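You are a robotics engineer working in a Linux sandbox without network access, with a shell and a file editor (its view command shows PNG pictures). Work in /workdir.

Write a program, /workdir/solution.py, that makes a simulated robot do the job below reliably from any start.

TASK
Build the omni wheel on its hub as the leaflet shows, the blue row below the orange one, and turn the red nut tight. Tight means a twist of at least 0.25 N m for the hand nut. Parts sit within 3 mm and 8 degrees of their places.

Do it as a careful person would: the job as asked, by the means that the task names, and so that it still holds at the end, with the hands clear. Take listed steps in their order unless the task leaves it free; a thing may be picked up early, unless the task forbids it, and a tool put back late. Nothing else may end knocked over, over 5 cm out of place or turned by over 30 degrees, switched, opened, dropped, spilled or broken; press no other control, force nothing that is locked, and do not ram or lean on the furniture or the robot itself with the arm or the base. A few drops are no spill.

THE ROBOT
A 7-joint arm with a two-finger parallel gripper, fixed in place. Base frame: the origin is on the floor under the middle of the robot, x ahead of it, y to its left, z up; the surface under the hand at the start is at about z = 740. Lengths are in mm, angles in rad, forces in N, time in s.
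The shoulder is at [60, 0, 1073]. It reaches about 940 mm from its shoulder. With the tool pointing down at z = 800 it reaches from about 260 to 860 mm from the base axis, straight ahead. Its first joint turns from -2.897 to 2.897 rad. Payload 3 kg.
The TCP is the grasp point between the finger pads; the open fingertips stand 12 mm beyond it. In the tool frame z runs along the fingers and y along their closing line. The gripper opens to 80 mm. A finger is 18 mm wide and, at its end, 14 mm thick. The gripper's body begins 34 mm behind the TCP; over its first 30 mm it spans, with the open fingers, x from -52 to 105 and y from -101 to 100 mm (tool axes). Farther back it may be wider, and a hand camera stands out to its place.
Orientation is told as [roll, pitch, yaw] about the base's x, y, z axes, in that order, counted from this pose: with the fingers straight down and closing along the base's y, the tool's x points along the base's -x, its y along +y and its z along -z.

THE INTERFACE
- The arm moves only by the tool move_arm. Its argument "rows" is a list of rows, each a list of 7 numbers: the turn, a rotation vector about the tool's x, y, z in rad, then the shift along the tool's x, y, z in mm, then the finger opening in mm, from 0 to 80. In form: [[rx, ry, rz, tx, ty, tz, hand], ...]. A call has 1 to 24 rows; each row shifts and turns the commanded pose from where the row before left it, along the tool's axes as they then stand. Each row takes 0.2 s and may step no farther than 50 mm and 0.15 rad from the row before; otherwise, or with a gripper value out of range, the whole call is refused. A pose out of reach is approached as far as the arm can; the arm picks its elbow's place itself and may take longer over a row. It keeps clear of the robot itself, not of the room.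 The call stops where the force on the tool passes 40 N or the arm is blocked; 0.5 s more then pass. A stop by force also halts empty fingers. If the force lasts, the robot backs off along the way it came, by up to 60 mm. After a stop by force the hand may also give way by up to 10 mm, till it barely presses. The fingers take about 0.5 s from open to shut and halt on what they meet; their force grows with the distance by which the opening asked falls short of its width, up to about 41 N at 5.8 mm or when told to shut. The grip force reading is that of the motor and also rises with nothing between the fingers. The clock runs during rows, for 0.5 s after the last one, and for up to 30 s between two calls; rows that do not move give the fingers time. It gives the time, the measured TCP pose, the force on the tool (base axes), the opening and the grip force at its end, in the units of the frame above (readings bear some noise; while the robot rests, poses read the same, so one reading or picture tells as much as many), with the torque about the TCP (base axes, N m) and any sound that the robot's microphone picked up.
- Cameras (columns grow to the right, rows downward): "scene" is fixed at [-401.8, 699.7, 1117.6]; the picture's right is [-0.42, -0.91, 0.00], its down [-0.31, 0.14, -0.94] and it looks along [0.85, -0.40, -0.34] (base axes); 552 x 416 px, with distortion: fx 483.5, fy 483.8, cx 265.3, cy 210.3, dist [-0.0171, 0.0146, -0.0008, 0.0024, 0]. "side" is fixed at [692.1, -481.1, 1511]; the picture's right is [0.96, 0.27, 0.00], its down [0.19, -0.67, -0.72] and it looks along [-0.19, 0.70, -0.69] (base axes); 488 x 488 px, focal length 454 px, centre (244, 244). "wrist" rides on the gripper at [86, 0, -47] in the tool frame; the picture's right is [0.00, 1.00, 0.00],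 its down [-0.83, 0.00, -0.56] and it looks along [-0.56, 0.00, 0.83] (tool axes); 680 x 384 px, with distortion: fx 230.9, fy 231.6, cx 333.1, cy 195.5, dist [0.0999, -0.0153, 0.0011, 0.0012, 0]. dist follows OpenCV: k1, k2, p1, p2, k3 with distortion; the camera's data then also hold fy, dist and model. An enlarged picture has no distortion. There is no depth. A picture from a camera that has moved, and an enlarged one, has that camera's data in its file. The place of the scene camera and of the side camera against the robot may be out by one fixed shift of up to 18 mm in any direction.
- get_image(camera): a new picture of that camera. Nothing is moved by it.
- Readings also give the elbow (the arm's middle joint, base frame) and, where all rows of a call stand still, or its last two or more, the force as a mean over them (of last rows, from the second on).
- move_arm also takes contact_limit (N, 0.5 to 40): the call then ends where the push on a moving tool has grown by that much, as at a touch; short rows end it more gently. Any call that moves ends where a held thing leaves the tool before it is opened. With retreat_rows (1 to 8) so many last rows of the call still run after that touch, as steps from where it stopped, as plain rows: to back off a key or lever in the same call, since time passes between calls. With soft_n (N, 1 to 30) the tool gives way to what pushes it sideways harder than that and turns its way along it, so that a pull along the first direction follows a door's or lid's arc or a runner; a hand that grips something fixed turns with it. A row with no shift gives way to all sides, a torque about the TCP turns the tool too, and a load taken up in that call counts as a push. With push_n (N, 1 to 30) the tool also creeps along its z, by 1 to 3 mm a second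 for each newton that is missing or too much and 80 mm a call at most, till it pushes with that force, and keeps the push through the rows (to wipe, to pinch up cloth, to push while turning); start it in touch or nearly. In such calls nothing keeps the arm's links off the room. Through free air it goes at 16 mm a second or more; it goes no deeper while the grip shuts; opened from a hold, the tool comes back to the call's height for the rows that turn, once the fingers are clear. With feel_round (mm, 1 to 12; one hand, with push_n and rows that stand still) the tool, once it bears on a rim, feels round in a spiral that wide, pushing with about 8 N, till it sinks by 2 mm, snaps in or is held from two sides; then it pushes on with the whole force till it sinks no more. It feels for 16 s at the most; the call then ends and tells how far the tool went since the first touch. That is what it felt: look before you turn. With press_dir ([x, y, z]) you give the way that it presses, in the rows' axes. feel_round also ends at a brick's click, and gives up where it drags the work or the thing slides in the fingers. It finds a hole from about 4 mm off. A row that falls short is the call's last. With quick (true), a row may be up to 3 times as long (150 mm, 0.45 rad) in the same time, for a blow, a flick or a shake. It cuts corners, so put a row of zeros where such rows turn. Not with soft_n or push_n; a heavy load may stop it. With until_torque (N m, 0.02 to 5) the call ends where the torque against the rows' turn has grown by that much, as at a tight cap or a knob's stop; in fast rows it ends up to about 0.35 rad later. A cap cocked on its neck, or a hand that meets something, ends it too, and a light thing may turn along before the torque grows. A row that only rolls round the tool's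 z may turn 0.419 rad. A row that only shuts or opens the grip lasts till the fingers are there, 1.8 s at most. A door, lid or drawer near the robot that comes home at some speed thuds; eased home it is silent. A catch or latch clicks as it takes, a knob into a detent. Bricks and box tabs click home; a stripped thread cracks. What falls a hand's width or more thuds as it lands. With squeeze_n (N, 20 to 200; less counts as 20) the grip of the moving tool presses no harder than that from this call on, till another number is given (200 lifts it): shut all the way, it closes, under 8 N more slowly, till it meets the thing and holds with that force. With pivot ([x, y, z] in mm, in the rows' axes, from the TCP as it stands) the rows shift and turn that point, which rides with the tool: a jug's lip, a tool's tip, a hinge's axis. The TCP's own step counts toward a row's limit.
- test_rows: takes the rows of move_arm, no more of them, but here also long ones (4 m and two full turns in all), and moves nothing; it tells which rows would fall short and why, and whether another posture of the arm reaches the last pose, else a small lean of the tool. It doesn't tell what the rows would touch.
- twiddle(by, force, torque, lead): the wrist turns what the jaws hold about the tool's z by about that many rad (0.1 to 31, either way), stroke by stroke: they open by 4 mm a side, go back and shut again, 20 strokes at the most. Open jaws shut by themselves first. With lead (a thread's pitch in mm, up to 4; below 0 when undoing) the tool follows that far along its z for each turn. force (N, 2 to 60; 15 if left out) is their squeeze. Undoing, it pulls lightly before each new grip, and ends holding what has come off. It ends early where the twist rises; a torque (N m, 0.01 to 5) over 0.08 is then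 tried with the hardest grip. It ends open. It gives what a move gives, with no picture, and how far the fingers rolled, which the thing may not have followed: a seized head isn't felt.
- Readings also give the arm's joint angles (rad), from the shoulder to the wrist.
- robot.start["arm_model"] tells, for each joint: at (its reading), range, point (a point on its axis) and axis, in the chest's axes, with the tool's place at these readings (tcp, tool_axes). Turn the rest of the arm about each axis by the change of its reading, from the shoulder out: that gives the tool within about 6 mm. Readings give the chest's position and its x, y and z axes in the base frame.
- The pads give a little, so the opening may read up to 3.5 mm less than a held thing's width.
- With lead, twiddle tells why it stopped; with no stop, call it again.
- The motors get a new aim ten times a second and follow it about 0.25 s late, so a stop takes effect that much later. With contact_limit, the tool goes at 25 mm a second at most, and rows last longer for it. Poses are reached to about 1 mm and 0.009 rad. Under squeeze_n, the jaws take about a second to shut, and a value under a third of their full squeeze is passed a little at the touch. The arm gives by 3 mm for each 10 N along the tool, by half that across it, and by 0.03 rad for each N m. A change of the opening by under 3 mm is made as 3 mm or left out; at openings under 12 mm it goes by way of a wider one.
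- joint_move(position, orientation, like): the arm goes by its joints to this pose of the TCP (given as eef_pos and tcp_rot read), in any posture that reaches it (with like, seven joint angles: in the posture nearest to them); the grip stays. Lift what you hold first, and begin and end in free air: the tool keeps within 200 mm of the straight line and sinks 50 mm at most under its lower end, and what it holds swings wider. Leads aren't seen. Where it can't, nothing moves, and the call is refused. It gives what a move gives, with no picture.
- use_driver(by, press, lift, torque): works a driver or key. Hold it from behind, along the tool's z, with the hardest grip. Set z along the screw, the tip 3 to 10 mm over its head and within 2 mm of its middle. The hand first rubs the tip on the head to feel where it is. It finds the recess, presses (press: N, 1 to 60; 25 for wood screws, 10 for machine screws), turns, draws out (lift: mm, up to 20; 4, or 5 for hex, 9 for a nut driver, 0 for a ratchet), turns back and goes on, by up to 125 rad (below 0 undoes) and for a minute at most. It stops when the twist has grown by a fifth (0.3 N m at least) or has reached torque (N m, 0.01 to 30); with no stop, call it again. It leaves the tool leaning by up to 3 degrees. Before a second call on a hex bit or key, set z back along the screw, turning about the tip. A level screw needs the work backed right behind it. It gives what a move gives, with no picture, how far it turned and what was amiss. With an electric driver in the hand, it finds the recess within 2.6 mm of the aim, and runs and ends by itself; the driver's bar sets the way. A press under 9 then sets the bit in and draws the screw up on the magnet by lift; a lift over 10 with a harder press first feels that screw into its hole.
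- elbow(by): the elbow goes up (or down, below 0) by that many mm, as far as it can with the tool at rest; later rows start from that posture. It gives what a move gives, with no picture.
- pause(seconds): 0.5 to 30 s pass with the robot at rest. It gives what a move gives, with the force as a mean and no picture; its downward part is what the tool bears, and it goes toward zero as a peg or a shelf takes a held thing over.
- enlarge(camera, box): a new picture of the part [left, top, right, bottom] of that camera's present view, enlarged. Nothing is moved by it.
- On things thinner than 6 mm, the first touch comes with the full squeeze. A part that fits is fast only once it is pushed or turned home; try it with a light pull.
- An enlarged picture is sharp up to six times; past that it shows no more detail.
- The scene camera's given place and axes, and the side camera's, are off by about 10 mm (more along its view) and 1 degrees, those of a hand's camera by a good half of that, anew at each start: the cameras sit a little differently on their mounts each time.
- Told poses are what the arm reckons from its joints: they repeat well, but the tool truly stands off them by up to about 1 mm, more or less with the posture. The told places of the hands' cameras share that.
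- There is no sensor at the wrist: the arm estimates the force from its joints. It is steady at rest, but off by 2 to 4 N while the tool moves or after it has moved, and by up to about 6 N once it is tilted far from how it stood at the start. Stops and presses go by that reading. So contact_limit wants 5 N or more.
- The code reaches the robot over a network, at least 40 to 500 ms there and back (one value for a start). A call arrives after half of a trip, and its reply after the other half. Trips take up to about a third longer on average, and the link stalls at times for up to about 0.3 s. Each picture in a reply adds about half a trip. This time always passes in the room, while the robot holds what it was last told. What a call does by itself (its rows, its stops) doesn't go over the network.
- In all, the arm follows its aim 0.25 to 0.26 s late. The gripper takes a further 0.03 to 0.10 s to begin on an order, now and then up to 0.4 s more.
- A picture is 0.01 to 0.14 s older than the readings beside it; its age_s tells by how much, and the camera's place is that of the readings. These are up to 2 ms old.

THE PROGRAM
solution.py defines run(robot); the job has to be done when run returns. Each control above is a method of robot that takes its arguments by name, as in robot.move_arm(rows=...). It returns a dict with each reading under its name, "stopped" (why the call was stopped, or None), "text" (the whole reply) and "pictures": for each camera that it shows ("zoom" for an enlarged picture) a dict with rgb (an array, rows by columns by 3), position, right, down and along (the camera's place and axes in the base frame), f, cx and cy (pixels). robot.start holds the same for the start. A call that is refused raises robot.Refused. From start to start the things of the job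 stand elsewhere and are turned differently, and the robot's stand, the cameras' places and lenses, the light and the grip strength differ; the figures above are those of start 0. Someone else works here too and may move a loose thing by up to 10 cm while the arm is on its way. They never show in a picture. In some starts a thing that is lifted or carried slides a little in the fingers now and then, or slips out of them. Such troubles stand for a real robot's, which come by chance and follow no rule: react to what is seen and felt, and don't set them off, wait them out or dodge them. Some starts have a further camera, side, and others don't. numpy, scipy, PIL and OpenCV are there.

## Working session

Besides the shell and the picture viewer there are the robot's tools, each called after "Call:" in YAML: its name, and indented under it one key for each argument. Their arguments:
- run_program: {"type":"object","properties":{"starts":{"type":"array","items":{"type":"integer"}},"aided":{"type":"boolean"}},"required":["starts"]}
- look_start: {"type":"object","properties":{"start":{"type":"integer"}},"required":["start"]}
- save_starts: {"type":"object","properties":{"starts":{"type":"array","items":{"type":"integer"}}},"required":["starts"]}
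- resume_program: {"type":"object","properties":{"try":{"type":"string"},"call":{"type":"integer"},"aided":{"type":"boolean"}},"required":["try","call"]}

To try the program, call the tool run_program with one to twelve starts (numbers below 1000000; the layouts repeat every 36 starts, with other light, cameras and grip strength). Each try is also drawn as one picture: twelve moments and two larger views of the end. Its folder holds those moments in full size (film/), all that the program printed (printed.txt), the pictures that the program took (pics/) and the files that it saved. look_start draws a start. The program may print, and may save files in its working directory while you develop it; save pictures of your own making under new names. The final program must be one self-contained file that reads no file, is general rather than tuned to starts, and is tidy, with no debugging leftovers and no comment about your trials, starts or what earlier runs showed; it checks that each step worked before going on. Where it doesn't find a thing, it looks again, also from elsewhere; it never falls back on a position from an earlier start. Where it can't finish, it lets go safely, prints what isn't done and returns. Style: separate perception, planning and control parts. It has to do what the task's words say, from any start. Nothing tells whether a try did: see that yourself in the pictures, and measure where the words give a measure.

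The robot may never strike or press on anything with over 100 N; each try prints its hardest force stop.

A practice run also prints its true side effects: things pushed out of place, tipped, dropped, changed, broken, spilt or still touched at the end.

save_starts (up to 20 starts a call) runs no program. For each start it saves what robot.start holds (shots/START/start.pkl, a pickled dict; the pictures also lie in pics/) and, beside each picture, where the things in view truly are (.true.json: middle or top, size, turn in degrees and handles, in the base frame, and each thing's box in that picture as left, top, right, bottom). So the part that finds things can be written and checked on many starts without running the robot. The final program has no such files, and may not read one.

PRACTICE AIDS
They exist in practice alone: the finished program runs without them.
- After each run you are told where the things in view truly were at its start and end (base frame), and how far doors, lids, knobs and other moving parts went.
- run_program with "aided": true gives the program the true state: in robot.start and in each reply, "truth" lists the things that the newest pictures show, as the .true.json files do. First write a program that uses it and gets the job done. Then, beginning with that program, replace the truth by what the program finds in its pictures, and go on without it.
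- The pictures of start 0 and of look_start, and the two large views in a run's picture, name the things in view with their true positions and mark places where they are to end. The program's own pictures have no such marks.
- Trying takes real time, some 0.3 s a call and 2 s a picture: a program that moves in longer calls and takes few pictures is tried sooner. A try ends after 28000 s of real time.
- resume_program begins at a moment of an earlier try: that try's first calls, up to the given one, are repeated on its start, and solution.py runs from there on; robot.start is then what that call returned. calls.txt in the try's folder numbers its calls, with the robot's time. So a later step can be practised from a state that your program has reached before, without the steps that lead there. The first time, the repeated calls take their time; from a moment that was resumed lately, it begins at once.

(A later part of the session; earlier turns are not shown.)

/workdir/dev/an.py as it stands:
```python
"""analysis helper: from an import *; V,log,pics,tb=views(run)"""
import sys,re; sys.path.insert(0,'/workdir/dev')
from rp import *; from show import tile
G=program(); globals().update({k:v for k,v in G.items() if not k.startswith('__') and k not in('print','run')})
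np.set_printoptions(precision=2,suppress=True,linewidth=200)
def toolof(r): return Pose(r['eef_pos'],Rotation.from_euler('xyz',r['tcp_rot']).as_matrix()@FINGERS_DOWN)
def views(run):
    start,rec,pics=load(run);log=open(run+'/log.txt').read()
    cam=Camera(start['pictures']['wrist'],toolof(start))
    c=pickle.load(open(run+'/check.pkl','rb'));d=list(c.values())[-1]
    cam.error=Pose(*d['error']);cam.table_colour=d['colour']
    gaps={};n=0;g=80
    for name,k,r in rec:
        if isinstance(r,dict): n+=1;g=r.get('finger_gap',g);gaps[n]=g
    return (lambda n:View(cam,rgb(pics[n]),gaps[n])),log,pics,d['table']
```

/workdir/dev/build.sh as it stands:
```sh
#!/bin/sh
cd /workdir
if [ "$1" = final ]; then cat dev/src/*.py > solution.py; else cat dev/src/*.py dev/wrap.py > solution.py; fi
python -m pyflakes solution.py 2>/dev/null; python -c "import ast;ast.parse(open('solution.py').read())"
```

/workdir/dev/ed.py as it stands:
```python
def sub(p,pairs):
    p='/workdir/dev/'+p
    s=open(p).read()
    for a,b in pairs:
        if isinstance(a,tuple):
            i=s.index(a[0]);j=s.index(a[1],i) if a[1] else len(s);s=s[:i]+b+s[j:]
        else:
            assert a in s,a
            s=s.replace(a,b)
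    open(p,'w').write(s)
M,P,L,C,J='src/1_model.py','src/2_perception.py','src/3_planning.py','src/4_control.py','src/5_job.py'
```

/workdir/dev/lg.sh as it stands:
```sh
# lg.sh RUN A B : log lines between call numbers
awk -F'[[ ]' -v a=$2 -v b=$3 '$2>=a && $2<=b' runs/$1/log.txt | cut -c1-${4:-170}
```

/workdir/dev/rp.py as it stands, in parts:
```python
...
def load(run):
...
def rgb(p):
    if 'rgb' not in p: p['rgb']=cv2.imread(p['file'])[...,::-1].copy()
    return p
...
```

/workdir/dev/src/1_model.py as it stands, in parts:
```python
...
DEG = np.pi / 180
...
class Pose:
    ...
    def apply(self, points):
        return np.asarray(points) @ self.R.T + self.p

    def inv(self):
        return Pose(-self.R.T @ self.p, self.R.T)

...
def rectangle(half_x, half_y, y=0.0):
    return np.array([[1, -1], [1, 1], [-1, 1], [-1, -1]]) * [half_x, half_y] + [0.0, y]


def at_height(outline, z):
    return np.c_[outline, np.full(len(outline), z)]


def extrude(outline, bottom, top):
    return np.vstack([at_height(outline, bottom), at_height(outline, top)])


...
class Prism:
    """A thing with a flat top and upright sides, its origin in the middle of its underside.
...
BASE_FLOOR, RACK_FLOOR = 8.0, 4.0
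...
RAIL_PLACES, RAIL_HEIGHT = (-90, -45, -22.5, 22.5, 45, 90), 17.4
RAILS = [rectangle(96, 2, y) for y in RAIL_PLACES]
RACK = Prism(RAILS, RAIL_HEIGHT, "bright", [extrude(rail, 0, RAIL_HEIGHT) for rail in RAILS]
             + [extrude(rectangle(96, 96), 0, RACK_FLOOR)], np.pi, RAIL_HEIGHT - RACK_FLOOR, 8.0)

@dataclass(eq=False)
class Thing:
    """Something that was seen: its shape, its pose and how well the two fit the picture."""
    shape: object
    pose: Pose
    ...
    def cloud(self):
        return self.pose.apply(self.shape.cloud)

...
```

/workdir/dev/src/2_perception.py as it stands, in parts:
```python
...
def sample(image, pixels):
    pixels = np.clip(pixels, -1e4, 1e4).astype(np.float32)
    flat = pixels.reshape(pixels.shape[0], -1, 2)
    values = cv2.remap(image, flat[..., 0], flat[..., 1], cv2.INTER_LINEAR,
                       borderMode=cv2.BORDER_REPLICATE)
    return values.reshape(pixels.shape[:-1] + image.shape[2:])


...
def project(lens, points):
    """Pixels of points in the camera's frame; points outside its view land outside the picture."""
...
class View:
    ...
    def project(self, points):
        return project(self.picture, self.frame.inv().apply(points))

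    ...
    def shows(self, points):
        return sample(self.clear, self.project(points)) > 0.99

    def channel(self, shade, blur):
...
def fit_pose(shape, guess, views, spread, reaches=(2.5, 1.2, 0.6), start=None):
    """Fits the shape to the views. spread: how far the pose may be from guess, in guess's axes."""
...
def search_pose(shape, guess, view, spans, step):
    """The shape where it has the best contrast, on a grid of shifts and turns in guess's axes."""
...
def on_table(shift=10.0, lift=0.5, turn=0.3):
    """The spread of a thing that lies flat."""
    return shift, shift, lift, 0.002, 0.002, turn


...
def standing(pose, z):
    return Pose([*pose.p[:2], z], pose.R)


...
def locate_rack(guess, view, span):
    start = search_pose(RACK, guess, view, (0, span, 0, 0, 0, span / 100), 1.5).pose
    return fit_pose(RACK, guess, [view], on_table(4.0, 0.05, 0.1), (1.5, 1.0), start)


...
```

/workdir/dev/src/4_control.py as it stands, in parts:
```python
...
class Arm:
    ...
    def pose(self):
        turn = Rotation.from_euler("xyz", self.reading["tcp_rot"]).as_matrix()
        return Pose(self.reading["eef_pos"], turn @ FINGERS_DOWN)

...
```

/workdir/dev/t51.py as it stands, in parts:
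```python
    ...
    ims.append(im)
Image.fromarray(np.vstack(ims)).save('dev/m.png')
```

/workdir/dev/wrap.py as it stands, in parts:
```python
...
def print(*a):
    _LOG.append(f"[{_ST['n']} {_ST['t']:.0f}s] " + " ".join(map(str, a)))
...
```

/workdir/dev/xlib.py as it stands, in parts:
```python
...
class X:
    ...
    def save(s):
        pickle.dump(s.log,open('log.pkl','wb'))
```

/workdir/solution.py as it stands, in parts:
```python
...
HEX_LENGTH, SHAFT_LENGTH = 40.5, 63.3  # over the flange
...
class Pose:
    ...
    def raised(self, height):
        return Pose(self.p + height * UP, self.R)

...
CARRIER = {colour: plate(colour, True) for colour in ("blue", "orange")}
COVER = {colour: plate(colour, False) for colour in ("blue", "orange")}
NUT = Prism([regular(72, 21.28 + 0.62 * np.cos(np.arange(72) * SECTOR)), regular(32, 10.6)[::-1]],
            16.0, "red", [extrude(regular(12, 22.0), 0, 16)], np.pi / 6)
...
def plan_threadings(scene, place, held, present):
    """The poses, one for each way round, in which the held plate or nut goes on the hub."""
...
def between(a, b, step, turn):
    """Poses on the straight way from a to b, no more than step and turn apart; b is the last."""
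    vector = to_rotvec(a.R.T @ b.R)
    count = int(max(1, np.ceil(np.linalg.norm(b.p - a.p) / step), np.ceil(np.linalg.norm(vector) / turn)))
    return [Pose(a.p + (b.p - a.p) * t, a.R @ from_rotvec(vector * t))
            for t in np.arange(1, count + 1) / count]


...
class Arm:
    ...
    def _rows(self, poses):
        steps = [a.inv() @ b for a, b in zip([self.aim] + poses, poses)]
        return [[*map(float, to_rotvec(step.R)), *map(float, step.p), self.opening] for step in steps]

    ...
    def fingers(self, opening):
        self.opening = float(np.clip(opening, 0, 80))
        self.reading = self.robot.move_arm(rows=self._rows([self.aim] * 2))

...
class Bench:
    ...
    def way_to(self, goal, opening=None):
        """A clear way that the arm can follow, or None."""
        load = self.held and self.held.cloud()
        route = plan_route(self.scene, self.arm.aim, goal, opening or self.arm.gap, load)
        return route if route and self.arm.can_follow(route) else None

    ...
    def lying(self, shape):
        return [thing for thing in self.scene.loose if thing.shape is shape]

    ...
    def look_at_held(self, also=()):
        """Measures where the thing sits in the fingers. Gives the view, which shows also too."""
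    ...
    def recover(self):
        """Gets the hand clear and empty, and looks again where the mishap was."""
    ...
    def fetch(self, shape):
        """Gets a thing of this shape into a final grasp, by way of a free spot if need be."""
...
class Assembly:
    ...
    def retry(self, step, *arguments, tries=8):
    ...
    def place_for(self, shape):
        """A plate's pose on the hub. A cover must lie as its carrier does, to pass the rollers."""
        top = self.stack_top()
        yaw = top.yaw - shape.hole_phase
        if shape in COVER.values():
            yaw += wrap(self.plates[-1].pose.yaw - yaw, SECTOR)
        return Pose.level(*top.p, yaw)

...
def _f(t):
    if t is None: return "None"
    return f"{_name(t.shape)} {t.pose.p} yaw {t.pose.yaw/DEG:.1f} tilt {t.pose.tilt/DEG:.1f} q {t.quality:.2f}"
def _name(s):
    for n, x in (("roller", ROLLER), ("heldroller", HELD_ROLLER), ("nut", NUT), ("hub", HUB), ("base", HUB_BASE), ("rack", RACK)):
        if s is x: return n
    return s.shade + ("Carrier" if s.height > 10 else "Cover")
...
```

```bash
cd /workdir && grep -n "rack\|Trying\|released\|picked" runs/026_start281/log.txt | cut -c1-170 | head -20; sed -n '/^def spot_rack/,/^def print_points/p' dev/src/2_perception.py; sed -n '/^class Room/,/^def cheapest_first/p' dev/src/3_planning.py
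```

```text
8:[46 73s] rack [655.8 186.5 740.6] yaw 45.2 tilt 0.0 q 0.77
14:[72 123s]  picked final=True gap 19.8 open 34 tilt 0 hand [0. 0. 6.] yaw 180
16:[77 131s]  released roller [310.9 435.4 751.6] yaw 90.0 tilt 0.3 q 0.00
19:[90 147s]  picked final=True gap 19.8 open 27 tilt 10 hand [1.  0.  5.9] yaw 180
21:[95 156s]  released roller [351.2 616.5 752.4] yaw 90.0 tilt 0.3 q 0.00
24:[110 173s]  picked final=False gap 49.0 open 62 tilt 0 hand [0. 0. 6.] yaw 90
26:[115 180s]  released roller [691.4 336.6 751.5] yaw 134.8 tilt 0.2 q 0.00
31:[128 195s]  picked final=True gap 57.6 open 74 tilt 0 hand [ 0.  0. 16.] yaw -150
36:[140 212s]  released blueCarrier [504.9 379.  789. ] yaw 15.6 tilt 0.4 q 0.00
42:[154 230s] Trying again: the fingers met something.
54:[172 255s] Trying again: the fingers met something.
65:[192 281s]  picked final=True gap 19.8 open 34 tilt 3 hand [0. 0. 6.] yaw 180
71:[206 296s]  released roller [567.7 396.2 787.1] yaw 105.6 tilt 17.0 q 0.00
75:[217 309s]  picked final=True gap 19.8 open 34 tilt 0 hand [0. 0. 6.] yaw 180
82:[232 324s] Trying again: the carrier has moved.
84:[239 336s]  released roller [331.8 395.7 751.9] yaw -135.2 tilt 0.4 q 0.00
86:[251 350s] Trying again: the carrier doesn't lie in its place.
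88:[260 361s] Trying again: the carrier doesn't lie in its place.
90:[269 373s] Trying again: the carrier doesn't lie in its place.
92:[278 385s] Trying again: the carrier doesn't lie in its place.
def spot_rack(views, scene):
    found = [(score, view, standing(pose, scene.table)) for view in views
             for score, pose in match_outline(view, scene, "grey", [rectangle(97, 97)], scene.table + 8,
                                              np.pi / 2, 0.45, cell=4.0, band=25.0)]
    if not found:
        return None
    _, view, pose = max(found, key=lambda entry: entry[0])
    return best_of(locate_rack(pose.turned("z", turn), view, 10.0) for turn in (0, np.pi / 2))


def locate_rack(guess, view, span):
    start = search_pose(RACK, guess, view, (0, span, 0, 0, 0, span / 100), 1.5).pose
    return fit_pose(RACK, guess, [view], on_table(4.0, 0.05, 0.1), (1.5, 1.0), start)


def follow_rack(scene, view):
    """Measures the rack anew, for it is loose, if the view shows it well."""
    rack = scene.rack
    if rack and np.linalg.norm(rack.pose.p - view.eye) < 320 and view.shows(rack.cloud()).mean() > 0.7:
        found = locate_rack(standing(rack.pose, scene.table), view, 6.0)
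        if found.quality < 0.55:
            found = spot_rack([view], scene)
        if found and found.quality > 0.55:
            rack.become(found)


def print_points(views, table, leeway):
class Room:
    """What the hand must keep clear of."""

    def __init__(self, scene, without=None, extra=()):
        things = [scene.rack, scene.base, scene.hub, *scene.loose, *scene.mounted]
        self.solids = solids_of(thing for thing in things if thing is not without) + list(extra)
        self.solids += [scene.leaflet] * (scene.leaflet is not None)
        self.lows = np.reshape([solid.low for solid in self.solids], (-1, 3))
        self.highs = np.reshape([solid.high for solid in self.solids], (-1, 3))
        self.table = scene.table

    def clearance(self, points, enough):
        """The points' least distance from all but the table, or enough if it is more."""
        low, high = points.min(0) - enough, points.max(0) + enough
        least = enough
        for i in np.flatnonzero(((self.lows < high) & (self.highs > low)).all(1)):
            near = ((points > self.lows[i] - enough) & (points < self.highs[i] + enough)).all(1)
            if near.any():
                least = min(least, self.solids[i].distance(points[near]))
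        return least

    def hides(self, eye, point):
        """From 0 to 1, how much is in the way of a look from eye at a small thing round the point."""
        line = point + unit(eye - point) * np.arange(25, 160, 8)[:, None]
        return float(ramp(self.clearance(line, 12.0), 12.0, 0.0))

    def slack(self, tool, opening, load=None, enough=3.0):
        """The room to spare round the fingers, the hand, the arm and the load (tool's frame)."""
        fingers, hand = tool.apply(finger_skin(round(opening))), tool.apply(HAND_SKIN)
        if min(fingers[:, 2].min() - 1.2, hand[:, 2].min() - 2.5) < self.table:
            return -1.0
        least = self.clearance(fingers, enough)
        if least > 0:
            least = min(least, self.clearance(hand, enough + 3) - 3,
                        self.clearance(Posture.behind(tool).spine, enough + 70) - 70)
        if load is not None:
            least = min(least, self.clearance(tool.apply(load), enough))
        return least


def wheel_room(scene, height=45.0):
    """The room that the wheel will take when it is built up to this height over the flange."""
    return Solid(scene.hub.pose.apply(extrude(regular(16, PLATE_RADIUS + 4), 0, height)))


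def cheapest_first(options, extra_cost):
```

```bash
cd /workdir && sh dev/lg.sh 026_start281 140 156 200; cat > dev/t55.py <<'E'
from an import *
run='runs/026_start281';V,log,pics,tb=views(run)
c=pickle.load(open(run+'/check.pkl','rb'));d=list(c.values())[-1];rack=G['_unpack'](d['fix'][0]);print(rack.pose.p,rack.pose.yaw/DEG)
from PIL import Image
ks=[k for k in sorted(pics) if 146<=k<=158 and pics[k]];ims=[]
for n in ks:
    v=V(n);im=np.array(rgb(pics[n])['rgb']).copy()
    for p in v.project(rack.pose.apply(RACK.points)): cv2.circle(im,tuple(p.round().astype(int)),1,(255,0,0),-1)
    cv2.putText(im,str(n),(5,20),0,.7,(0,255,0),2);ims.append(cv2.resize(im,(680,384)))
ims=ims[:4]+[ims[0]*0]*(4-len(ims[:4]))
Image.fromarray(np.vstack([np.hstack(ims[:2]),np.hstack(ims[2:])])).save('dev/m.png')
E
python dev/t55.py
```

```text
[140 212s]  released blueCarrier [504.9 379.  789. ] yaw 15.6 tilt 0.4 q 0.00
[146 218s] ONHUB blueCarrier [505.3 379.3 774.5] yaw 15.5 tilt 0.3 q 0.92 dz 0.0 dyaw 0.4
[146 218s] STEP 3 the blue row's rollers cpu 44
[152 226s]  measured roller [691.3 337.5 751.3] yaw 135.9 tilt 3.3 q 0.76
[154 230s]   stop: stopped in row 6: the force on the tool changed by as much as was asked; the commanded pos [690.7, 336.1, 773.5] [3.1, -0.4, 0.9] 34.2
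[154 230s]   feel short 13.8 [690.7 336.1 773.5] [3.1, -0.4, 0.9]
[154 230s] Trying again: the fingers met something.
[655.84 186.54 740.6 ] 45.21718976598813
```

View /workdir/dev/m.png

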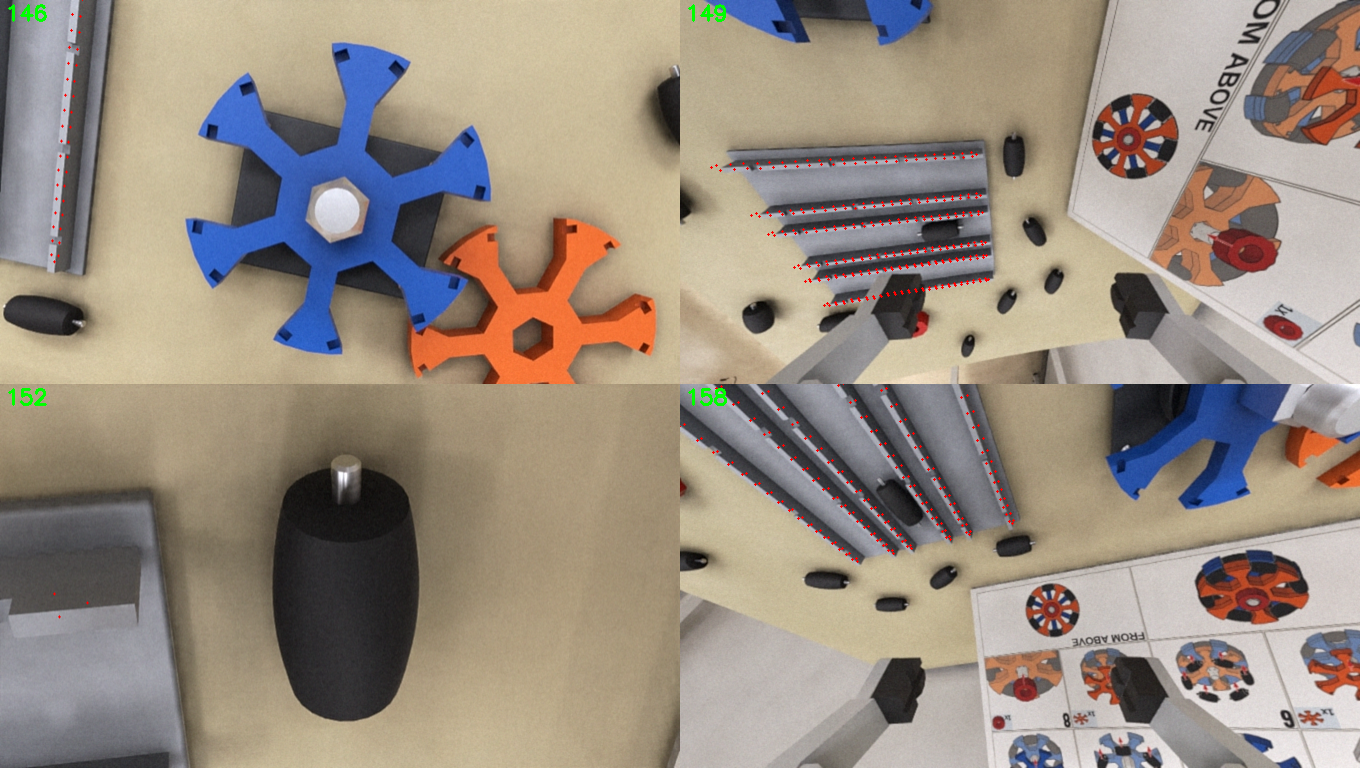

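```bash
cd /workdir && sed -n 58,124p dev/src/2_perception.py; sed -n 314,372p dev/src/2_perception.py
```

```text
class View:
    """One picture with its geometry, and its colours as multiples of the table's colour."""

    def __init__(self, camera, picture, opening):
        self.camera, self.picture, self.opening = camera, picture, opening
        self.told = told_frame(picture)
        self.tool = self.told @ camera.told_mount.inv()
        self.refresh()

    def refresh(self):
        """Takes over the camera's present calibration."""
        self.frame = self.told @ self.camera.error
        self.eye = self.frame.p
        self.colour = (self.picture["rgb"] / self.camera.table_colour).astype(np.float32)
        self._channels = {}
        self.clear = np.ones(self.colour.shape[:2], np.float32)
        self.clear[[0, 1, -2, -1]] = self.clear[:, [0, 1, -2, -1]] = 0
        for low, high in finger_boxes(self.opening):
            corners = np.array(list(itertools.product(*zip(low - 1.0, high + 1.0))))
            self.blank(self.clear, self.tool.apply(corners))

    def project(self, points):
        return project(self.picture, self.frame.inv().apply(points))

    def rays(self, pixels):
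        lens = self.picture
        matrix = np.array([[lens["f"], 0, lens["cx"]], [0, lens.get("fy", lens["f"]), lens["cy"]],
                           [0, 0, 1]], float)
        flat = cv2.undistortPoints(np.array(pixels, float)[:, None], matrix,
                                   np.array(lens.get("dist", np.zeros(5)), float))
        return unit(at_height(flat[:, 0], 1.0) @ self.frame.R.T)

    def blank(self, mask, corners):
        """Zeroes the mask where the convex body with these corners shows."""
        steps = np.linspace(0, 1, 7)[:, None, None, None]
        points = (corners[:, None] * steps + corners * (1 - steps)).reshape(-1, 3)
        points = self.frame.inv().apply(points)
        points = points[points[:, 2] > 0.15 * np.linalg.norm(points, axis=1)]
        if len(points) > 2:
            hull = cv2.convexHull(project(self.picture, points).round().astype(np.int32))
            cv2.fillConvexPoly(mask, hull, 0)

    def without(self, solids):
        """The same view with these bodies masked out."""
        view = copy.copy(self)
        view.clear = self.clear.copy()
        for solid in solids:
            self.blank(view.clear, solid.corners)
        return view

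    def shows(self, points):
        return sample(self.clear, self.project(points)) > 0.99

    def channel(self, shade, blur):
        if (shade, blur) not in self._channels:
            r, g, b = np.moveaxis(self.colour, -1, 0)
            image = {"blue": lambda: (b - r) / 1.5, "orange": lambda: r - (g + b) / 2,
                     "red": lambda: r - 2 * g, "bright": lambda: (r + g + b) / 4,
                     "dark": lambda: -np.sqrt((r + g + b) / 1.5)}[shade]()
            self._channels[shade, blur] = cv2.GaussianBlur(image, (0, 0), blur)
        return self._channels[shade, blur]


def refreshed(views):
    for view in views:
        view.refresh()
    return views
# ---- Rough places: outlines are matched to a map of colours, drawn as from above ----

def evidence(view, what):
    """How much each pixel looks like the material, from 0 to 1."""
    r, g, b = np.moveaxis(cv2.GaussianBlur(view.colour, (0, 0), 0.8) + 0.02, -1, 0)
    cold, warm = (b - r) / (b + r), (r - g) / (r + g)
    if what == "blue":
        return ramp(cold, 0.28, 0.42) * ramp((b - g) / (b + g), 0.16, 0.26)
    if what == "orange":
        return ramp(warm, 0.12, 0.22) * ramp(b / g, 1.05, 0.85)
    if what == "red":
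        return ramp(warm, 0.25, 0.38) * ramp(b / g, 0.7, 0.9)
    if what == "black":
        return ramp(np.maximum(np.maximum(r, g), b), 0.52, 0.26)
    neutral = ramp(cold, 0.36, 0.28) * ramp(warm, -0.16, -0.1)
    if what == "charcoal":
        return ramp((r + g + b) / 3, 0.68, 0.5) * ramp(cold, -0.02, 0.04) * neutral
    return ramp(cold, 0.05, 0.11) * neutral * ramp(g, 0.3, 0.45)    # light grey


def match_outline(view, scene, what, rings, z, period, least, cell=2.0, band=8.0):
    """Level poses, best first, at which the outline is filled with the material and rimmed by none."""
    radius = np.linalg.norm(rings[0], axis=1).max()
    span = np.arange(-1.6, 1.6, cell / (view.eye[2] - z)) * (view.eye[2] - z)
    points = np.dstack([*np.meshgrid(span + view.eye[0], span + view.eye[1]),
                        np.full((len(span),) * 2, z)])
    pixels = view.project(points)
    clear = view.clear.copy()
    if scene.leaflet is not None:
        view.blank(clear, scene.leaflet.corners)
    valid = sample(clear, pixels) * (np.linalg.norm(points - view.eye, axis=2) < 2 * (view.eye[2] - z))
    rows, columns = np.flatnonzero(valid.any(1)), np.flatnonzero(valid.any(0))
    if len(rows) < 5 or len(columns) < 5:
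        return []
    crop = np.s_[rows[0]:rows[-1] + 1, columns[0]:columns[-1] + 1]
    points, valid = points[crop], valid[crop].astype(np.float32)
    image = sample(evidence(view, what), pixels[crop])
    filled, empty = image * valid, (1 - image) * valid + 0.5 * (1 - valid)
    half = int((radius + band) / cell) + 3
    angles = np.linspace(0, period, max(1, int(period * radius / cell / 2.5)), endpoint=False)
    scores = []
    for angle in angles:
        inside = np.zeros((2 * half + 1,) * 2, np.uint8)
        cv2.fillPoly(inside, [np.int32((turn_outline(ring, angle) / cell + half) * 16)
                              for ring in rings], 1, shift=4)
        away = cv2.distanceTransform(1 - inside, cv2.DIST_L2, 3) * cell
        rim = ((away > 1.2 * cell) & (away <= band + cell)).astype(np.float32)
        core = cv2.erode(inside, np.ones((3, 3), np.uint8)).astype(np.float32)
        scores.append(cv2.filter2D(filled, -1, core / core.sum(), borderType=cv2.BORDER_CONSTANT)
                      * cv2.filter2D(empty, -1, rim / rim.sum(), borderType=cv2.BORDER_CONSTANT))
    score, turn = np.max(scores, 0), np.argmax(scores, 0)
    found = []
    while score.max() > least and len(found) < 25:
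        spot = np.unravel_index(np.argmax(score), score.shape)
        found.append((float(score[spot]), Pose(points[spot], rot("z", angles[turn[spot]]))))
        score[np.linalg.norm(points - points[spot], axis=2) < 0.85 * radius] = 0
    return found
```

```bash
cd /workdir && python - <<'E'
import sys;sys.path.insert(0,'dev')
from ed import *
sub(P,[('''                     "dark": lambda: -np.sqrt((r + g + b) / 1.5)}[shade]()''','''                     "dark": lambda: -np.sqrt((r + g + b) / 1.5),
                     "grey": lambda: 2 * (b - r) / (b + r + 0.1)}[shade]()''')])
E
cat > dev/t56.py <<'E'
from an import *
for run in sorted(glob.glob('runs/026_start*'))[::2]:
    V,log,pics,tb=views(run);c=pickle.load(open(run+'/check.pkl','rb'));rack=G['_unpack'](list(c.values())[-1]['fix'][0]);first=G['_unpack'](list(c.values())[0]['fix'][0]);out=[]
    for n in sorted(pics):
        p=pics[n]
        if n<50 or 'dist' not in p or p['position'][2]>1100 or np.linalg.norm(np.array(p['position'])-rack.pose.p)>340: continue
        v=V(n)
        if v.shows(rack.cloud()).mean()<.85: continue
        f=locate_rack(standing(rack.pose,tb),v,6.0)
        if f.quality<.55: continue
        row=[]
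        for d,e in (((1,0),(0,1)),((-1,0),(0,1)),((0,1),(1,0)),((0,-1),(1,0))):
            s=np.arange(80,115,.5);t=np.arange(-85,86,4)
            pts=at_height((s[:,None,None]*np.array(d)+t[None,:,None]*np.array(e)).reshape(-1,2),4.0)
            px=v.project(f.pose.apply(pts));im=sample(v.channel('grey',1.0),px).reshape(len(s),-1)
            prof=np.median(im,1);g=prof[:-4]-prof[4:];row.append(s[2+np.argmax(g)])
        out.append(row)
        if len(out)>=5: break
    A=np.array(out);print(run,len(A),*([] if not len(A) else ['len',(A[:,0]+A[:,1])/2,'wid',(A[:,2]+A[:,3])/2,'off',(A[:,0]-A[:,1])/2,(A[:,2]-A[:,3])/2]))
E
python dev/t56.py
```

```text
runs/026_start256 3 len [99.75 99.75 99.75] wid [106.5  100.75 100.25] off [-3.25 -2.75 -0.25] [-6.   -1.75 -0.75]
runs/026_start263 5 len [100.75 101.5  100.25  98.75  99.  ] wid [101.75 100.5  104.75 107.25 107.  ] off [ 1.25  0.5   0.75 -0.25  0.  ] [-1.25 -1.    4.75  6.25  6.5 ]
runs/026_start277 3 len [ 99.75 101.   100.  ] wid [100.5 100.  102. ] off [0.25 1.   1.  ] [-1.   0.5 -2. ]
runs/026_start280 4 len [ 98.75 100.25  99.5  100.75] wid [ 99.25 102.   106.75 100.75] off [4.75 0.25 1.   0.75] [-0.25 -2.5  -6.75  0.75]
runs/026_start284 2 len [ 99.5 100. ] wid [103.75 103.5 ] off [-3.  -0.5] [-3.75 -3.5 ]
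runs/026_start286 5 len [99.25 99.75 99.25 99.25 99.25] wid [104.5  103.5  102.5  107.25  93.  ] off [-0.75 -1.25 -1.25 -0.75 -1.75] [-4.5  -4.    3.    6.25 -7.  ]
```

```bash
cd /workdir && python - <<'E'
import sys;sys.path.insert(0,'dev')
from ed import *
sub(M,[(('RACK = Prism(RAILS','\n\n\n@dataclass(eq=False)'),'''RACK_TRAY = Prism([rectangle(100, 100)], RACK_FLOOR, "grey", [], np.pi)
RACK = Prism(RAILS, RAIL_HEIGHT, "bright", [extrude(rail, 0, RAIL_HEIGHT) for rail in RAILS]
             + [extrude(*RACK_TRAY.rings, 0, RACK_FLOOR)], np.pi, RAIL_HEIGHT - RACK_FLOOR, 8.0)''')])
sub(P,[(('def locate_rack(guess','def follow_rack'),'''def locate_rack(guess, view, span):
    """The rails tell how the rack lies across them, and its tray's ends how it lies along them."""
    start = search_pose(RACK, guess, view, (0, span, 0, 0, 0, span / 100), 1.5).pose
    rack = fit_pose(RACK, guess, [view], on_table(4.0, 0.05, 0.1), (1.5, 1.0), start)
    tray = search_pose(RACK_TRAY, rack.pose, view, (14, 0, 0, 0, 0, 0), 1.5)
    return replace(rack, pose=tray.pose)


''')])
E
cat > dev/t57.py <<'E'
from an import *
for run in sorted(glob.glob('runs/026_start*')):
    V,log,pics,tb=views(run);c=pickle.load(open(run+'/check.pkl','rb'));rack=G['_unpack'](list(c.values())[-1]['fix'][0]);out=[]
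    for n in sorted(pics):
        p=pics[n]
        if n<20 or 'dist' not in p or np.linalg.norm(np.array(p['position'])-rack.pose.p)>(320 if n>50 else 600): continue
        v=V(n)
        if v.shows(rack.cloud()).mean()<.7: continue
        f=locate_rack(standing(rack.pose,tb),v,6.0)
        if f.quality<.55: continue
        out.append(rack.pose.inv().apply(f.pose.p)[:2])
        if len(out)>=14: break
    A=np.array(out).reshape(-1,2);print(run[5:],A[:,0].round(0),A[:,1].std().round(1))
E
python dev/t57.py
```

```text
026_start256 [-6. -3. -3. -0.] 0.6
026_start259 [1. 3. 3. 3. 2. 0. 0.] 0.6
026_start263 [-1. -0. -1.  2.  0.  2.  2.  1.  1. -0.  1.  2. -0.] 1.2
026_start268 [ 0.  0. -0.] 0.3
026_start277 [-0.  1.  2. -0.  1.  3.] 0.9
026_start278 [-2. -2. -1. -3.] 0.6
026_start280 [3. 1. 3.] 0.4
026_start281 [3. 6. 6.] 0.9
026_start284 [-2. -2. -2.  0. -2. -2.] 0.9
026_start285 [-2.  0. -1. -1.  1.  1. -1.] 0.7
026_start286 [-3. -3. -3. -1. -2. -2. -1.] 1.2
026_start287 [1. 1. 2. 2.] 0.4
```

```bash
cd /workdir && for r in runs/019_* runs/020_* runs/021_* runs/022_* runs/026_* runs/027_*; do [ -f $r/log.txt ] && python - $r <<'E'
import sys,re
L=open(sys.argv[1]+'/log.txt').read().split('\n');last=''
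for i,l in enumerate(L):
    if 'measured' in l: last=l.split('measured')[1][:45]
    if 'stop:' in l and 'held thing' in l: print(sys.argv[1][5:],l.split(']')[0],last,'|',re.findall(r'\[[^\[\]]*\]',l)[1],L[i-1][10:40])
E
done; ls runs | grep -c "^019\|^020\|^021\|^022\|^026\|^027"
```

```text
019_start0 [331 489s  one [398.5, 480.9, 801.9] [1.4, 0.9, -0.2] 4 | [398.5, 480.9, 801.9]    feel short 0.9 [397.9 481.1
019_start27 [494 570s  one [464.2, 554.0, 802.7] [0.9, -0.8, -0.3]  | [464.2, 554.0, 802.7]    feel short 1.5 [464.9 554.8
019_start5 [605 672s  one [303.4, 483.3, 859.3] [-1.5, 0.8, -0.1]  | [303.4, 483.3, 859.3]    held [ 0.2 -0.3 14.4] moved
019_start6 [566 923s  one [918.9, 158.5, 803.4] [-0.4, 0.9, 2.1] 0 | [918.9, 158.5, 803.4]    feel short 0.5 [918.5 158.5
022_start18 [58 99s  one [434.0, 445.7, 846.0] [-2.6, 1.0, 1.1] 0 | [434.0, 445.7, 846.0] picked final=True gap 20.1 ope
022_start24 [318 417s  one [267.7, 593.4, 802.3] [0.4, 0.8, 0.7] 0. | [267.7, 593.4, 802.3]    feel short 0.6 [267.4 593.4
026_start285 [335 440s  one [334.5, 519.8, 876.6] [-0.8, 1.9, 0.8] 0 | [334.5, 519.8, 876.6]    held [-0.1  0.2 15.9] moved
026_start285 [450 570s  one [673.3, 300.9, 845.7] [-0.8, -0.1, 0.6]  | [673.3, 300.9, 845.7]    held [0.3 0.3 6.1] moved [ 
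027_start23 [183 258s  one [530.0, 338.4, 802.9] [0.3, -0.1, -1.8]  | [530.0, 338.4, 802.9]    feel short 1.0 [529.8 338.3
027_start281 [279 388s  one [588.5, 46.5, 845.8] [0.3, -2.0, -0.1] 0 | [588.5, 46.5, 845.8]    held [1.3 0.9 6.4] moved [1
56
```

```bash
cd /workdir && ls dev/x*.py; cat > dev/xdrop.py <<'E'

import random as _rnd
def _drop(a, shape):
    b, arm, sc = a.bench, a.arm, a.scene
    b.fetch(shape); b.look_at_held()
    place = a.place_for(shape); rise = sc.hub.pose.p[2] + SHAFT_LENGTH + 6 - place.p[2]
    pose = next(plan_threadings(sc, place, b.held, arm.aim))
    route = b.way_to((pose @ b.held.pose.inv()).raised(rise + 14))
    poses = [p for x, y in zip([arm.aim] + route, route) for p in between(x, y, 48.0, 0.145)]
    k = min(len(poses) - 2, _rnd.randint(1, 3)); gap = arm.gap
    rows = arm._rows(poses[:k + 2])
    for r in rows[k:]: r[6] = gap + 12
    arm.reading = arm.robot.move_arm(rows=rows); arm.aim = arm.pose
    print("DROP", _name(shape), k, len(poses), arm.pose.p)
    arm.fingers(0); b.recover()
    print("AFTER", "; ".join(_f(t) for t in b.lying(shape)))
def _droptest(a):
    _rnd.seed(int(a.scene.hub.pose.p[0] * 10))
    for shape in [NUT] * 4 + [COVER["blue"], CARRIER["orange"], NUT, NUT]:
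        a.retry(_drop, a, shape, tries=3)
_old_steps = _steps
_steps = lambda a: _old_steps(a)[:1] + [("drop", lambda: _droptest(a)), ("end", lambda: None)]
E
sh dev/build.sh && cat dev/xdrop.py >> solution.py
```

```text
dev/x1.py
dev/x2.py
dev/xblue.py
dev/xfar.py
dev/xlib.py
dev/xrack.py
dev/xstock.py
```

Call:
run_program:
  starts: [256,259,268,284]

```text
start 256: the program ran to its end; ended at 268 s after 182 calls; force stops 0; side effects: omni cover0 is still touched; picture: runs/028_start256/film.png
truly, at the start (base frame, mm): slotted carrier middle [165.0, 424.0, 747.0], turned 149.0 degrees; wheel roller middle [363.0, 285.0, 751.0], turned 89.0 degrees; wheel roller middle [422.0, 140.0, 751.0], turned 165.0 degrees; wheel roller middle [772.0, 261.0, 751.0], turned 27.0 degrees; wheel roller middle [678.0, 100.0, 751.0], turned 9.0 degrees; wheel roller middle [555.0, -3.0, 751.0], turned 115.0 degrees; wheel roller middle [832.0, 169.0, 751.0], turned -56.0 degrees; plain cover middle [31.0, 638.0, 744.0], turned -35.0 degrees; slotted carrier middle [304.0, 580.0, 747.0], turned -65.0 degrees; wheel roller middle [484.0, 85.0, 751.0], turned -21.0 degrees; wheel roller middle [523.0, 427.0, 751.0], turned 158.0 degrees; wheel roller middle [599.0, 348.0, 751.0], turned 109.0 degrees; wheel roller middle [292.0, 245.0, 751.0], turned -76.0 degrees; wheel roller middle [474.0, 497.0, 751.0], turned -126.0 degrees; wheel roller middle [697.0, 281.0, 751.0], turned -143.0 degrees; plain cover middle [164.0, 810.0, 744.0], turned -45.0 degrees
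truly, at the end (base frame, mm): slotted carrier middle [165.0, 424.0, 747.0], turned 149.0 degrees; wheel roller middle [363.0, 285.0, 751.0], turned 89.0 degrees; wheel roller middle [422.0, 140.0, 751.0], turned 165.0 degrees; wheel roller middle [772.0, 261.0, 751.0], turned 27.0 degrees; wheel roller middle [678.0, 100.0, 751.0], turned 9.0 degrees; wheel roller middle [555.0, -3.0, 751.0], turned 115.0 degrees; wheel roller middle [832.0, 169.0, 751.0], turned -56.0 degrees; plain cover middle [30.0, 637.0, 789.0], turned -37.0 degrees; slotted carrier middle [304.0, 580.0, 747.0], turned -65.0 degrees; wheel roller middle [484.0, 85.0, 751.0], turned -21.0 degrees; wheel roller middle [523.0, 427.0, 751.0], turned 158.0 degrees; wheel roller middle [599.0, 348.0, 751.0], turned 109.0 degrees; wheel roller middle [292.0, 245.0, 751.0], turned -76.0 degrees; wheel roller middle [474.0, 497.0, 751.0], turned -126.0 degrees; wheel roller middle [697.0, 281.0, 751.0], turned -143.0 degrees; plain cover middle [164.0, 810.0, 744.0], turned -45.0 degrees
  File "solution.py", line 2504, in _drop
    place = a.place_for(shape); rise = sc.hub.pose.p[2] + SHAFT_LENGTH + 6 - place.p[2]
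  File "solution.py", line 2128, in place_for
    yaw += wrap(self.plates[-1].pose.yaw - yaw, SECTOR)
                ~~~~~~~~~~~^^^^
IndexError: list index out of range

start 259: the program ran to its end; ended at 283 s after 203 calls; force stops 0; side effects: omni cover0 is still touched; picture: runs/028_start259/film.png
truly, at the start (base frame, mm): slotted carrier middle [512.0, 236.0, 747.0], turned -145.0 degrees; wheel roller middle [808.0, -187.0, 751.0], turned -177.0 degrees; wheel roller middle [641.0, -506.0, 751.0], turned -4.0 degrees; wheel roller middle [549.0, -104.0, 751.0], turned 41.0 degrees; wheel roller middle [489.0, -368.0, 751.0], turned 106.0 degrees; wheel roller middle [496.0, -285.0, 751.0], turned 110.0 degrees; wheel roller middle [677.0, -420.0, 751.0], turned -98.0 degrees; plain cover middle [599.0, 475.0, 744.0], turned -73.0 degrees; slotted carrier middle [743.0, 206.0, 747.0], turned -73.0 degrees; wheel roller middle [770.0, 58.0, 751.0], turned -19.0 degrees; wheel roller middle [565.0, 38.0, 751.0], turned -27.0 degrees; wheel roller middle [818.0, -6.0, 751.0], turned -81.0 degrees; wheel roller middle [493.0, -143.0, 751.0], turned -81.0 degrees; wheel roller middle [727.0, -176.0, 755.0], turned -172.0 degrees; wheel roller middle [808.0, -106.0, 751.0], turned -130.0 degrees; plain cover middle [793.0, 427.0, 744.0], turned -85.0 degrees
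truly, at the end (base frame, mm): slotted carrier middle [512.0, 235.0, 747.0], turned -145.0 degrees; wheel roller middle [808.0, -187.0, 751.0], turned -177.0 degrees; wheel roller middle [641.0, -506.0, 751.0], turned -4.0 degrees; wheel roller middle [549.0, -104.0, 751.0], turned 41.0 degrees; wheel roller middle [489.0, -368.0, 751.0], turned 106.0 degrees; wheel roller middle [496.0, -285.0, 751.0], turned 110.0 degrees; wheel roller middle [677.0, -420.0, 751.0], turned -98.0 degrees; plain cover middle [599.0, 476.0, 789.0], turned -73.0 degrees; slotted carrier middle [743.0, 206.0, 747.0], turned -73.0 degrees; wheel roller middle [770.0, 58.0, 751.0], turned -19.0 degrees; wheel roller middle [565.0, 38.0, 751.0], turned -27.0 degrees; wheel roller middle [818.0, -6.0, 751.0], turned -81.0 degrees; wheel roller middle [493.0, -143.0, 751.0], turned -81.0 degrees; wheel roller middle [728.0, -175.0, 755.0], turned -172.0 degrees; wheel roller middle [808.0, -106.0, 751.0], turned -130.0 degrees; plain cover middle [793.0, 427.0, 744.0], turned -85.0 degrees
[90 151s] Trying again: a move was cut short (stopped in row 4: the held thing left the tool; the commanded pose is now the measured one).
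  File "solution.py", line 2504, in _drop
    place = a.place_for(shape); rise = sc.hub.pose.p[2] + SHAFT_LENGTH + 6 - place.p[2]
  File "solution.py", line 2128, in place_for
    yaw += wrap(self.plates[-1].pose.yaw - yaw, SECTOR)
                ~~~~~~~~~~~^^^^
IndexError: list index out of range

start 268: the program ran to its end; ended at 251 s after 153 calls; force stops 0; side effects: omni cover0 is still touched; picture: runs/028_start268/film.png
truly, at the start (base frame, mm): slotted carrier middle [339.0, 137.0, 747.0], turned -154.0 degrees; wheel roller middle [492.0, -441.0, 751.0], turned 119.0 degrees; wheel roller middle [536.0, -553.0, 751.0], turned 88.0 degrees; wheel roller middle [336.0, -440.0, 751.0], turned 1.0 degrees; wheel roller middle [668.0, -309.0, 751.0], turned -147.0 degrees; wheel roller middle [287.0, -15.0, 751.0], turned -30.0 degrees; wheel roller middle [403.0, -466.0, 751.0], turned 89.0 degrees; plain cover middle [336.0, 397.0, 744.0], turned 159.0 degrees; slotted carrier middle [553.0, 151.0, 747.0], turned -103.0 degrees; wheel roller middle [302.0, -319.0, 751.0], turned 69.0 degrees; wheel roller middle [305.0, -224.0, 751.0], turned -105.0 degrees; wheel roller middle [358.0, -46.0, 751.0], turned -180.0 degrees; wheel roller middle [425.0, -138.0, 751.0], turned 4.0 degrees; wheel roller middle [351.0, -124.0, 751.0], turned 49.0 degrees; wheel roller middle [605.0, -121.0, 751.0], turned -66.0 degrees; plain cover middle [537.0, 367.0, 744.0], turned -89.0 degrees
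truly, at the end (base frame, mm): slotted carrier middle [339.0, 137.0, 747.0], turned -154.0 degrees; wheel roller middle [492.0, -441.0, 751.0], turned 119.0 degrees; wheel roller middle [536.0, -553.0, 751.0], turned 88.0 degrees; wheel roller middle [336.0, -440.0, 751.0], turned 1.0 degrees; wheel roller middle [668.0, -309.0, 751.0], turned -147.0 degrees; wheel roller middle [287.0, -15.0, 751.0], turned -30.0 degrees; wheel roller middle [403.0, -466.0, 751.0], turned 89.0 degrees; plain cover middle [336.0, 397.0, 789.0], turned 159.0 degrees; slotted carrier middle [553.0, 151.0, 747.0], turned -103.0 degrees; wheel roller middle [302.0, -319.0, 751.0], turned 69.0 degrees; wheel roller middle [305.0, -224.0, 751.0], turned -105.0 degrees; wheel roller middle [358.0, -46.0, 751.0], turned -180.0 degrees; wheel roller middle [425.0, -138.0, 751.0], turned 4.0 degrees; wheel roller middle [351.0, -124.0, 751.0], turned 49.0 degrees; wheel roller middle [605.0, -121.0, 751.0], turned -66.0 degrees; plain cover middle [537.0, 367.0, 744.0], turned -89.0 degrees
  File "solution.py", line 2504, in _drop
    place = a.place_for(shape); rise = sc.hub.pose.p[2] + SHAFT_LENGTH + 6 - place.p[2]
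  File "solution.py", line 2128, in place_for
    yaw += wrap(self.plates[-1].pose.yaw - yaw, SECTOR)
                ~~~~~~~~~~~^^^^
IndexError: list index out of range

start 284: the program ran to its end; ended at 227 s after 166 calls; force stops 0; side effects: omni cover0 is still touched; picture: runs/028_start284/film.png
truly, at the start (base frame, mm): slotted carrier middle [291.0, 365.0, 747.0], turned -50.0 degrees; wheel roller middle [443.0, 98.0, 751.0], turned -36.0 degrees; wheel roller middle [849.0, 205.0, 751.0], turned 113.0 degrees; wheel roller middle [860.0, 56.0, 751.0], turned 61.0 degrees; wheel roller middle [566.0, 350.0, 751.0], turned 112.0 degrees; wheel roller middle [689.0, -66.0, 751.0], turned -104.0 degrees; wheel roller middle [556.0, 209.0, 751.0], turned -101.0 degrees; plain cover middle [152.0, 520.0, 744.0], turned -108.0 degrees; slotted carrier middle [462.0, 456.0, 747.0], turned -58.0 degrees; wheel roller middle [648.0, 351.0, 751.0], turned 50.0 degrees; wheel roller middle [471.0, 158.0, 751.0], turned 62.0 degrees; wheel roller middle [504.0, 9.0, 751.0], turned -48.0 degrees; wheel roller middle [388.0, 258.0, 751.0], turned -54.0 degrees; wheel roller middle [865.0, -46.0, 751.0], turned 65.0 degrees; wheel roller middle [743.0, 264.0, 751.0], turned 43.0 degrees; plain cover middle [403.0, 749.0, 744.0], turned 63.0 degrees
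truly, at the end (base frame, mm): slotted carrier middle [291.0, 365.0, 747.0], turned -50.0 degrees; wheel roller middle [443.0, 98.0, 751.0], turned -36.0 degrees; wheel roller middle [849.0, 205.0, 751.0], turned 113.0 degrees; wheel roller middle [860.0, 56.0, 751.0], turned 61.0 degrees; wheel roller middle [566.0, 350.0, 751.0], turned 112.0 degrees; wheel roller middle [689.0, -66.0, 751.0], turned -104.0 degrees; wheel roller middle [556.0, 209.0, 751.0], turned -101.0 degrees; plain cover middle [153.0, 519.0, 789.0], turned -108.0 degrees; slotted carrier middle [462.0, 456.0, 747.0], turned -58.0 degrees; wheel roller middle [648.0, 351.0, 751.0], turned 50.0 degrees; wheel roller middle [471.0, 158.0, 751.0], turned 62.0 degrees; wheel roller middle [504.0, 9.0, 751.0], turned -48.0 degrees; wheel roller middle [388.0, 258.0, 751.0], turned -54.0 degrees; wheel roller middle [865.0, -46.0, 751.0], turned 65.0 degrees; wheel roller middle [743.0, 264.0, 751.0], turned 43.0 degrees; plain cover middle [403.0, 749.0, 744.0], turned 63.0 degrees
  File "solution.py", line 2504, in _drop
    place = a.place_for(shape); rise = sc.hub.pose.p[2] + SHAFT_LENGTH + 6 - place.p[2]
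  File "solution.py", line 2128, in place_for
    yaw += wrap(self.plates[-1].pose.yaw - yaw, SECTOR)
                ~~~~~~~~~~~^^^^
IndexError: list index out of range
```

```bash
cd /workdir && grep -h "DROP\|AFTER\|Trying\|gone" runs/028_*/log.txt | cut -c1-150
```

```text
[78 145s] DROP nut 1 5 [363.5 381.7 875.9]
[83 149s] AFTER nut [335.6 371.7 740. ] yaw -3.4 tilt 0.0 q 0.84
[115 189s] DROP nut 1 10 [213.6 548.  851.3]
[121 195s] AFTER nut [171.8 579.1 740. ] yaw 12.0 tilt 0.0 q 0.87
[134 211s] DROP nut 3 7 [322.7 467.  863.3]
[140 216s] AFTER nut [262.9 503.2 740.1] yaw 6.6 tilt 0.0 q 0.64
[149 226s]  gone
[166 248s] DROP nut 1 9 [284.1 486.9 874.8]
[171 253s] AFTER 
[90 151s] Trying again: a move was cut short (stopped in row 4: the held thing left the tool; the commanded pose is now the measured one).
[108 172s] DROP nut 2 13 [ 604.4 -310.   829.7]
[114 178s] AFTER nut [ 595.2 -374.7  740.3] yaw -8.1 tilt 0.0 q 0.86
[127 192s] DROP nut 3 10 [ 630.2 -204.3  841. ]
[133 198s] AFTER 
[145 212s]  gone
[167 241s] DROP nut 3 10 [ 640.9 -162.5  857.5]
[173 247s] AFTER nut [ 630.5 -189.8  758. ] yaw 10.4 tilt 8.4 q 0.78
[186 263s] DROP nut 2 7 [653.2 -88.7 859.6]
[192 268s] AFTER nut [655.5 -78.  740.5] yaw -9.5 tilt 0.0 q 0.79
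[76 150s] DROP nut 1 10 [ 613.1 -323.9  827.3]
[82 156s] AFTER nut [ 665.3 -409.7  739.5] yaw 6.4 tilt 0.0 q 0.65
[95 173s] DROP nut 2 12 [ 601.2 -286.2  823.3]
[101 180s] AFTER nut [ 625.8 -331.   739.4] yaw 10.8 tilt 0.0 q 0.84
[116 199s] DROP nut 3 10 [ 557.5 -201.2  857.6]
[122 206s] AFTER nut [ 596.8 -230.3  739.7] yaw 2.9 tilt 0.0 q 0.60
[136 224s] DROP nut 1 7 [ 556.8 -166.6  854. ]
[142 231s] AFTER nut [ 634.2 -224.6  739.5] yaw -13.0 tilt 0.0 q 0.74
[72 123s] DROP nut 1 10 [574.9  32.3 828.8]
[78 129s] AFTER nut [593.9 -45.2 740.3] yaw 4.4 tilt 0.0 q 0.87
[91 143s] DROP nut 3 10 [555.2 111.7 841.8]
[97 148s] AFTER nut [558.2  35.1 740.2] yaw -5.6 tilt 0.0 q 0.86
[111 164s] DROP nut 3 7 [522.7 217.8 863.5]
[117 170s] AFTER nut [531.5 162.  740.3] yaw -2.3 tilt 0.0 q 0.89
[149 208s] DROP nut 3 7 [443.7 375.8 863.3]
[155 214s] AFTER nut [393.1 416.4 746.5] yaw 7.7 tilt 11.3 q 0.63
```

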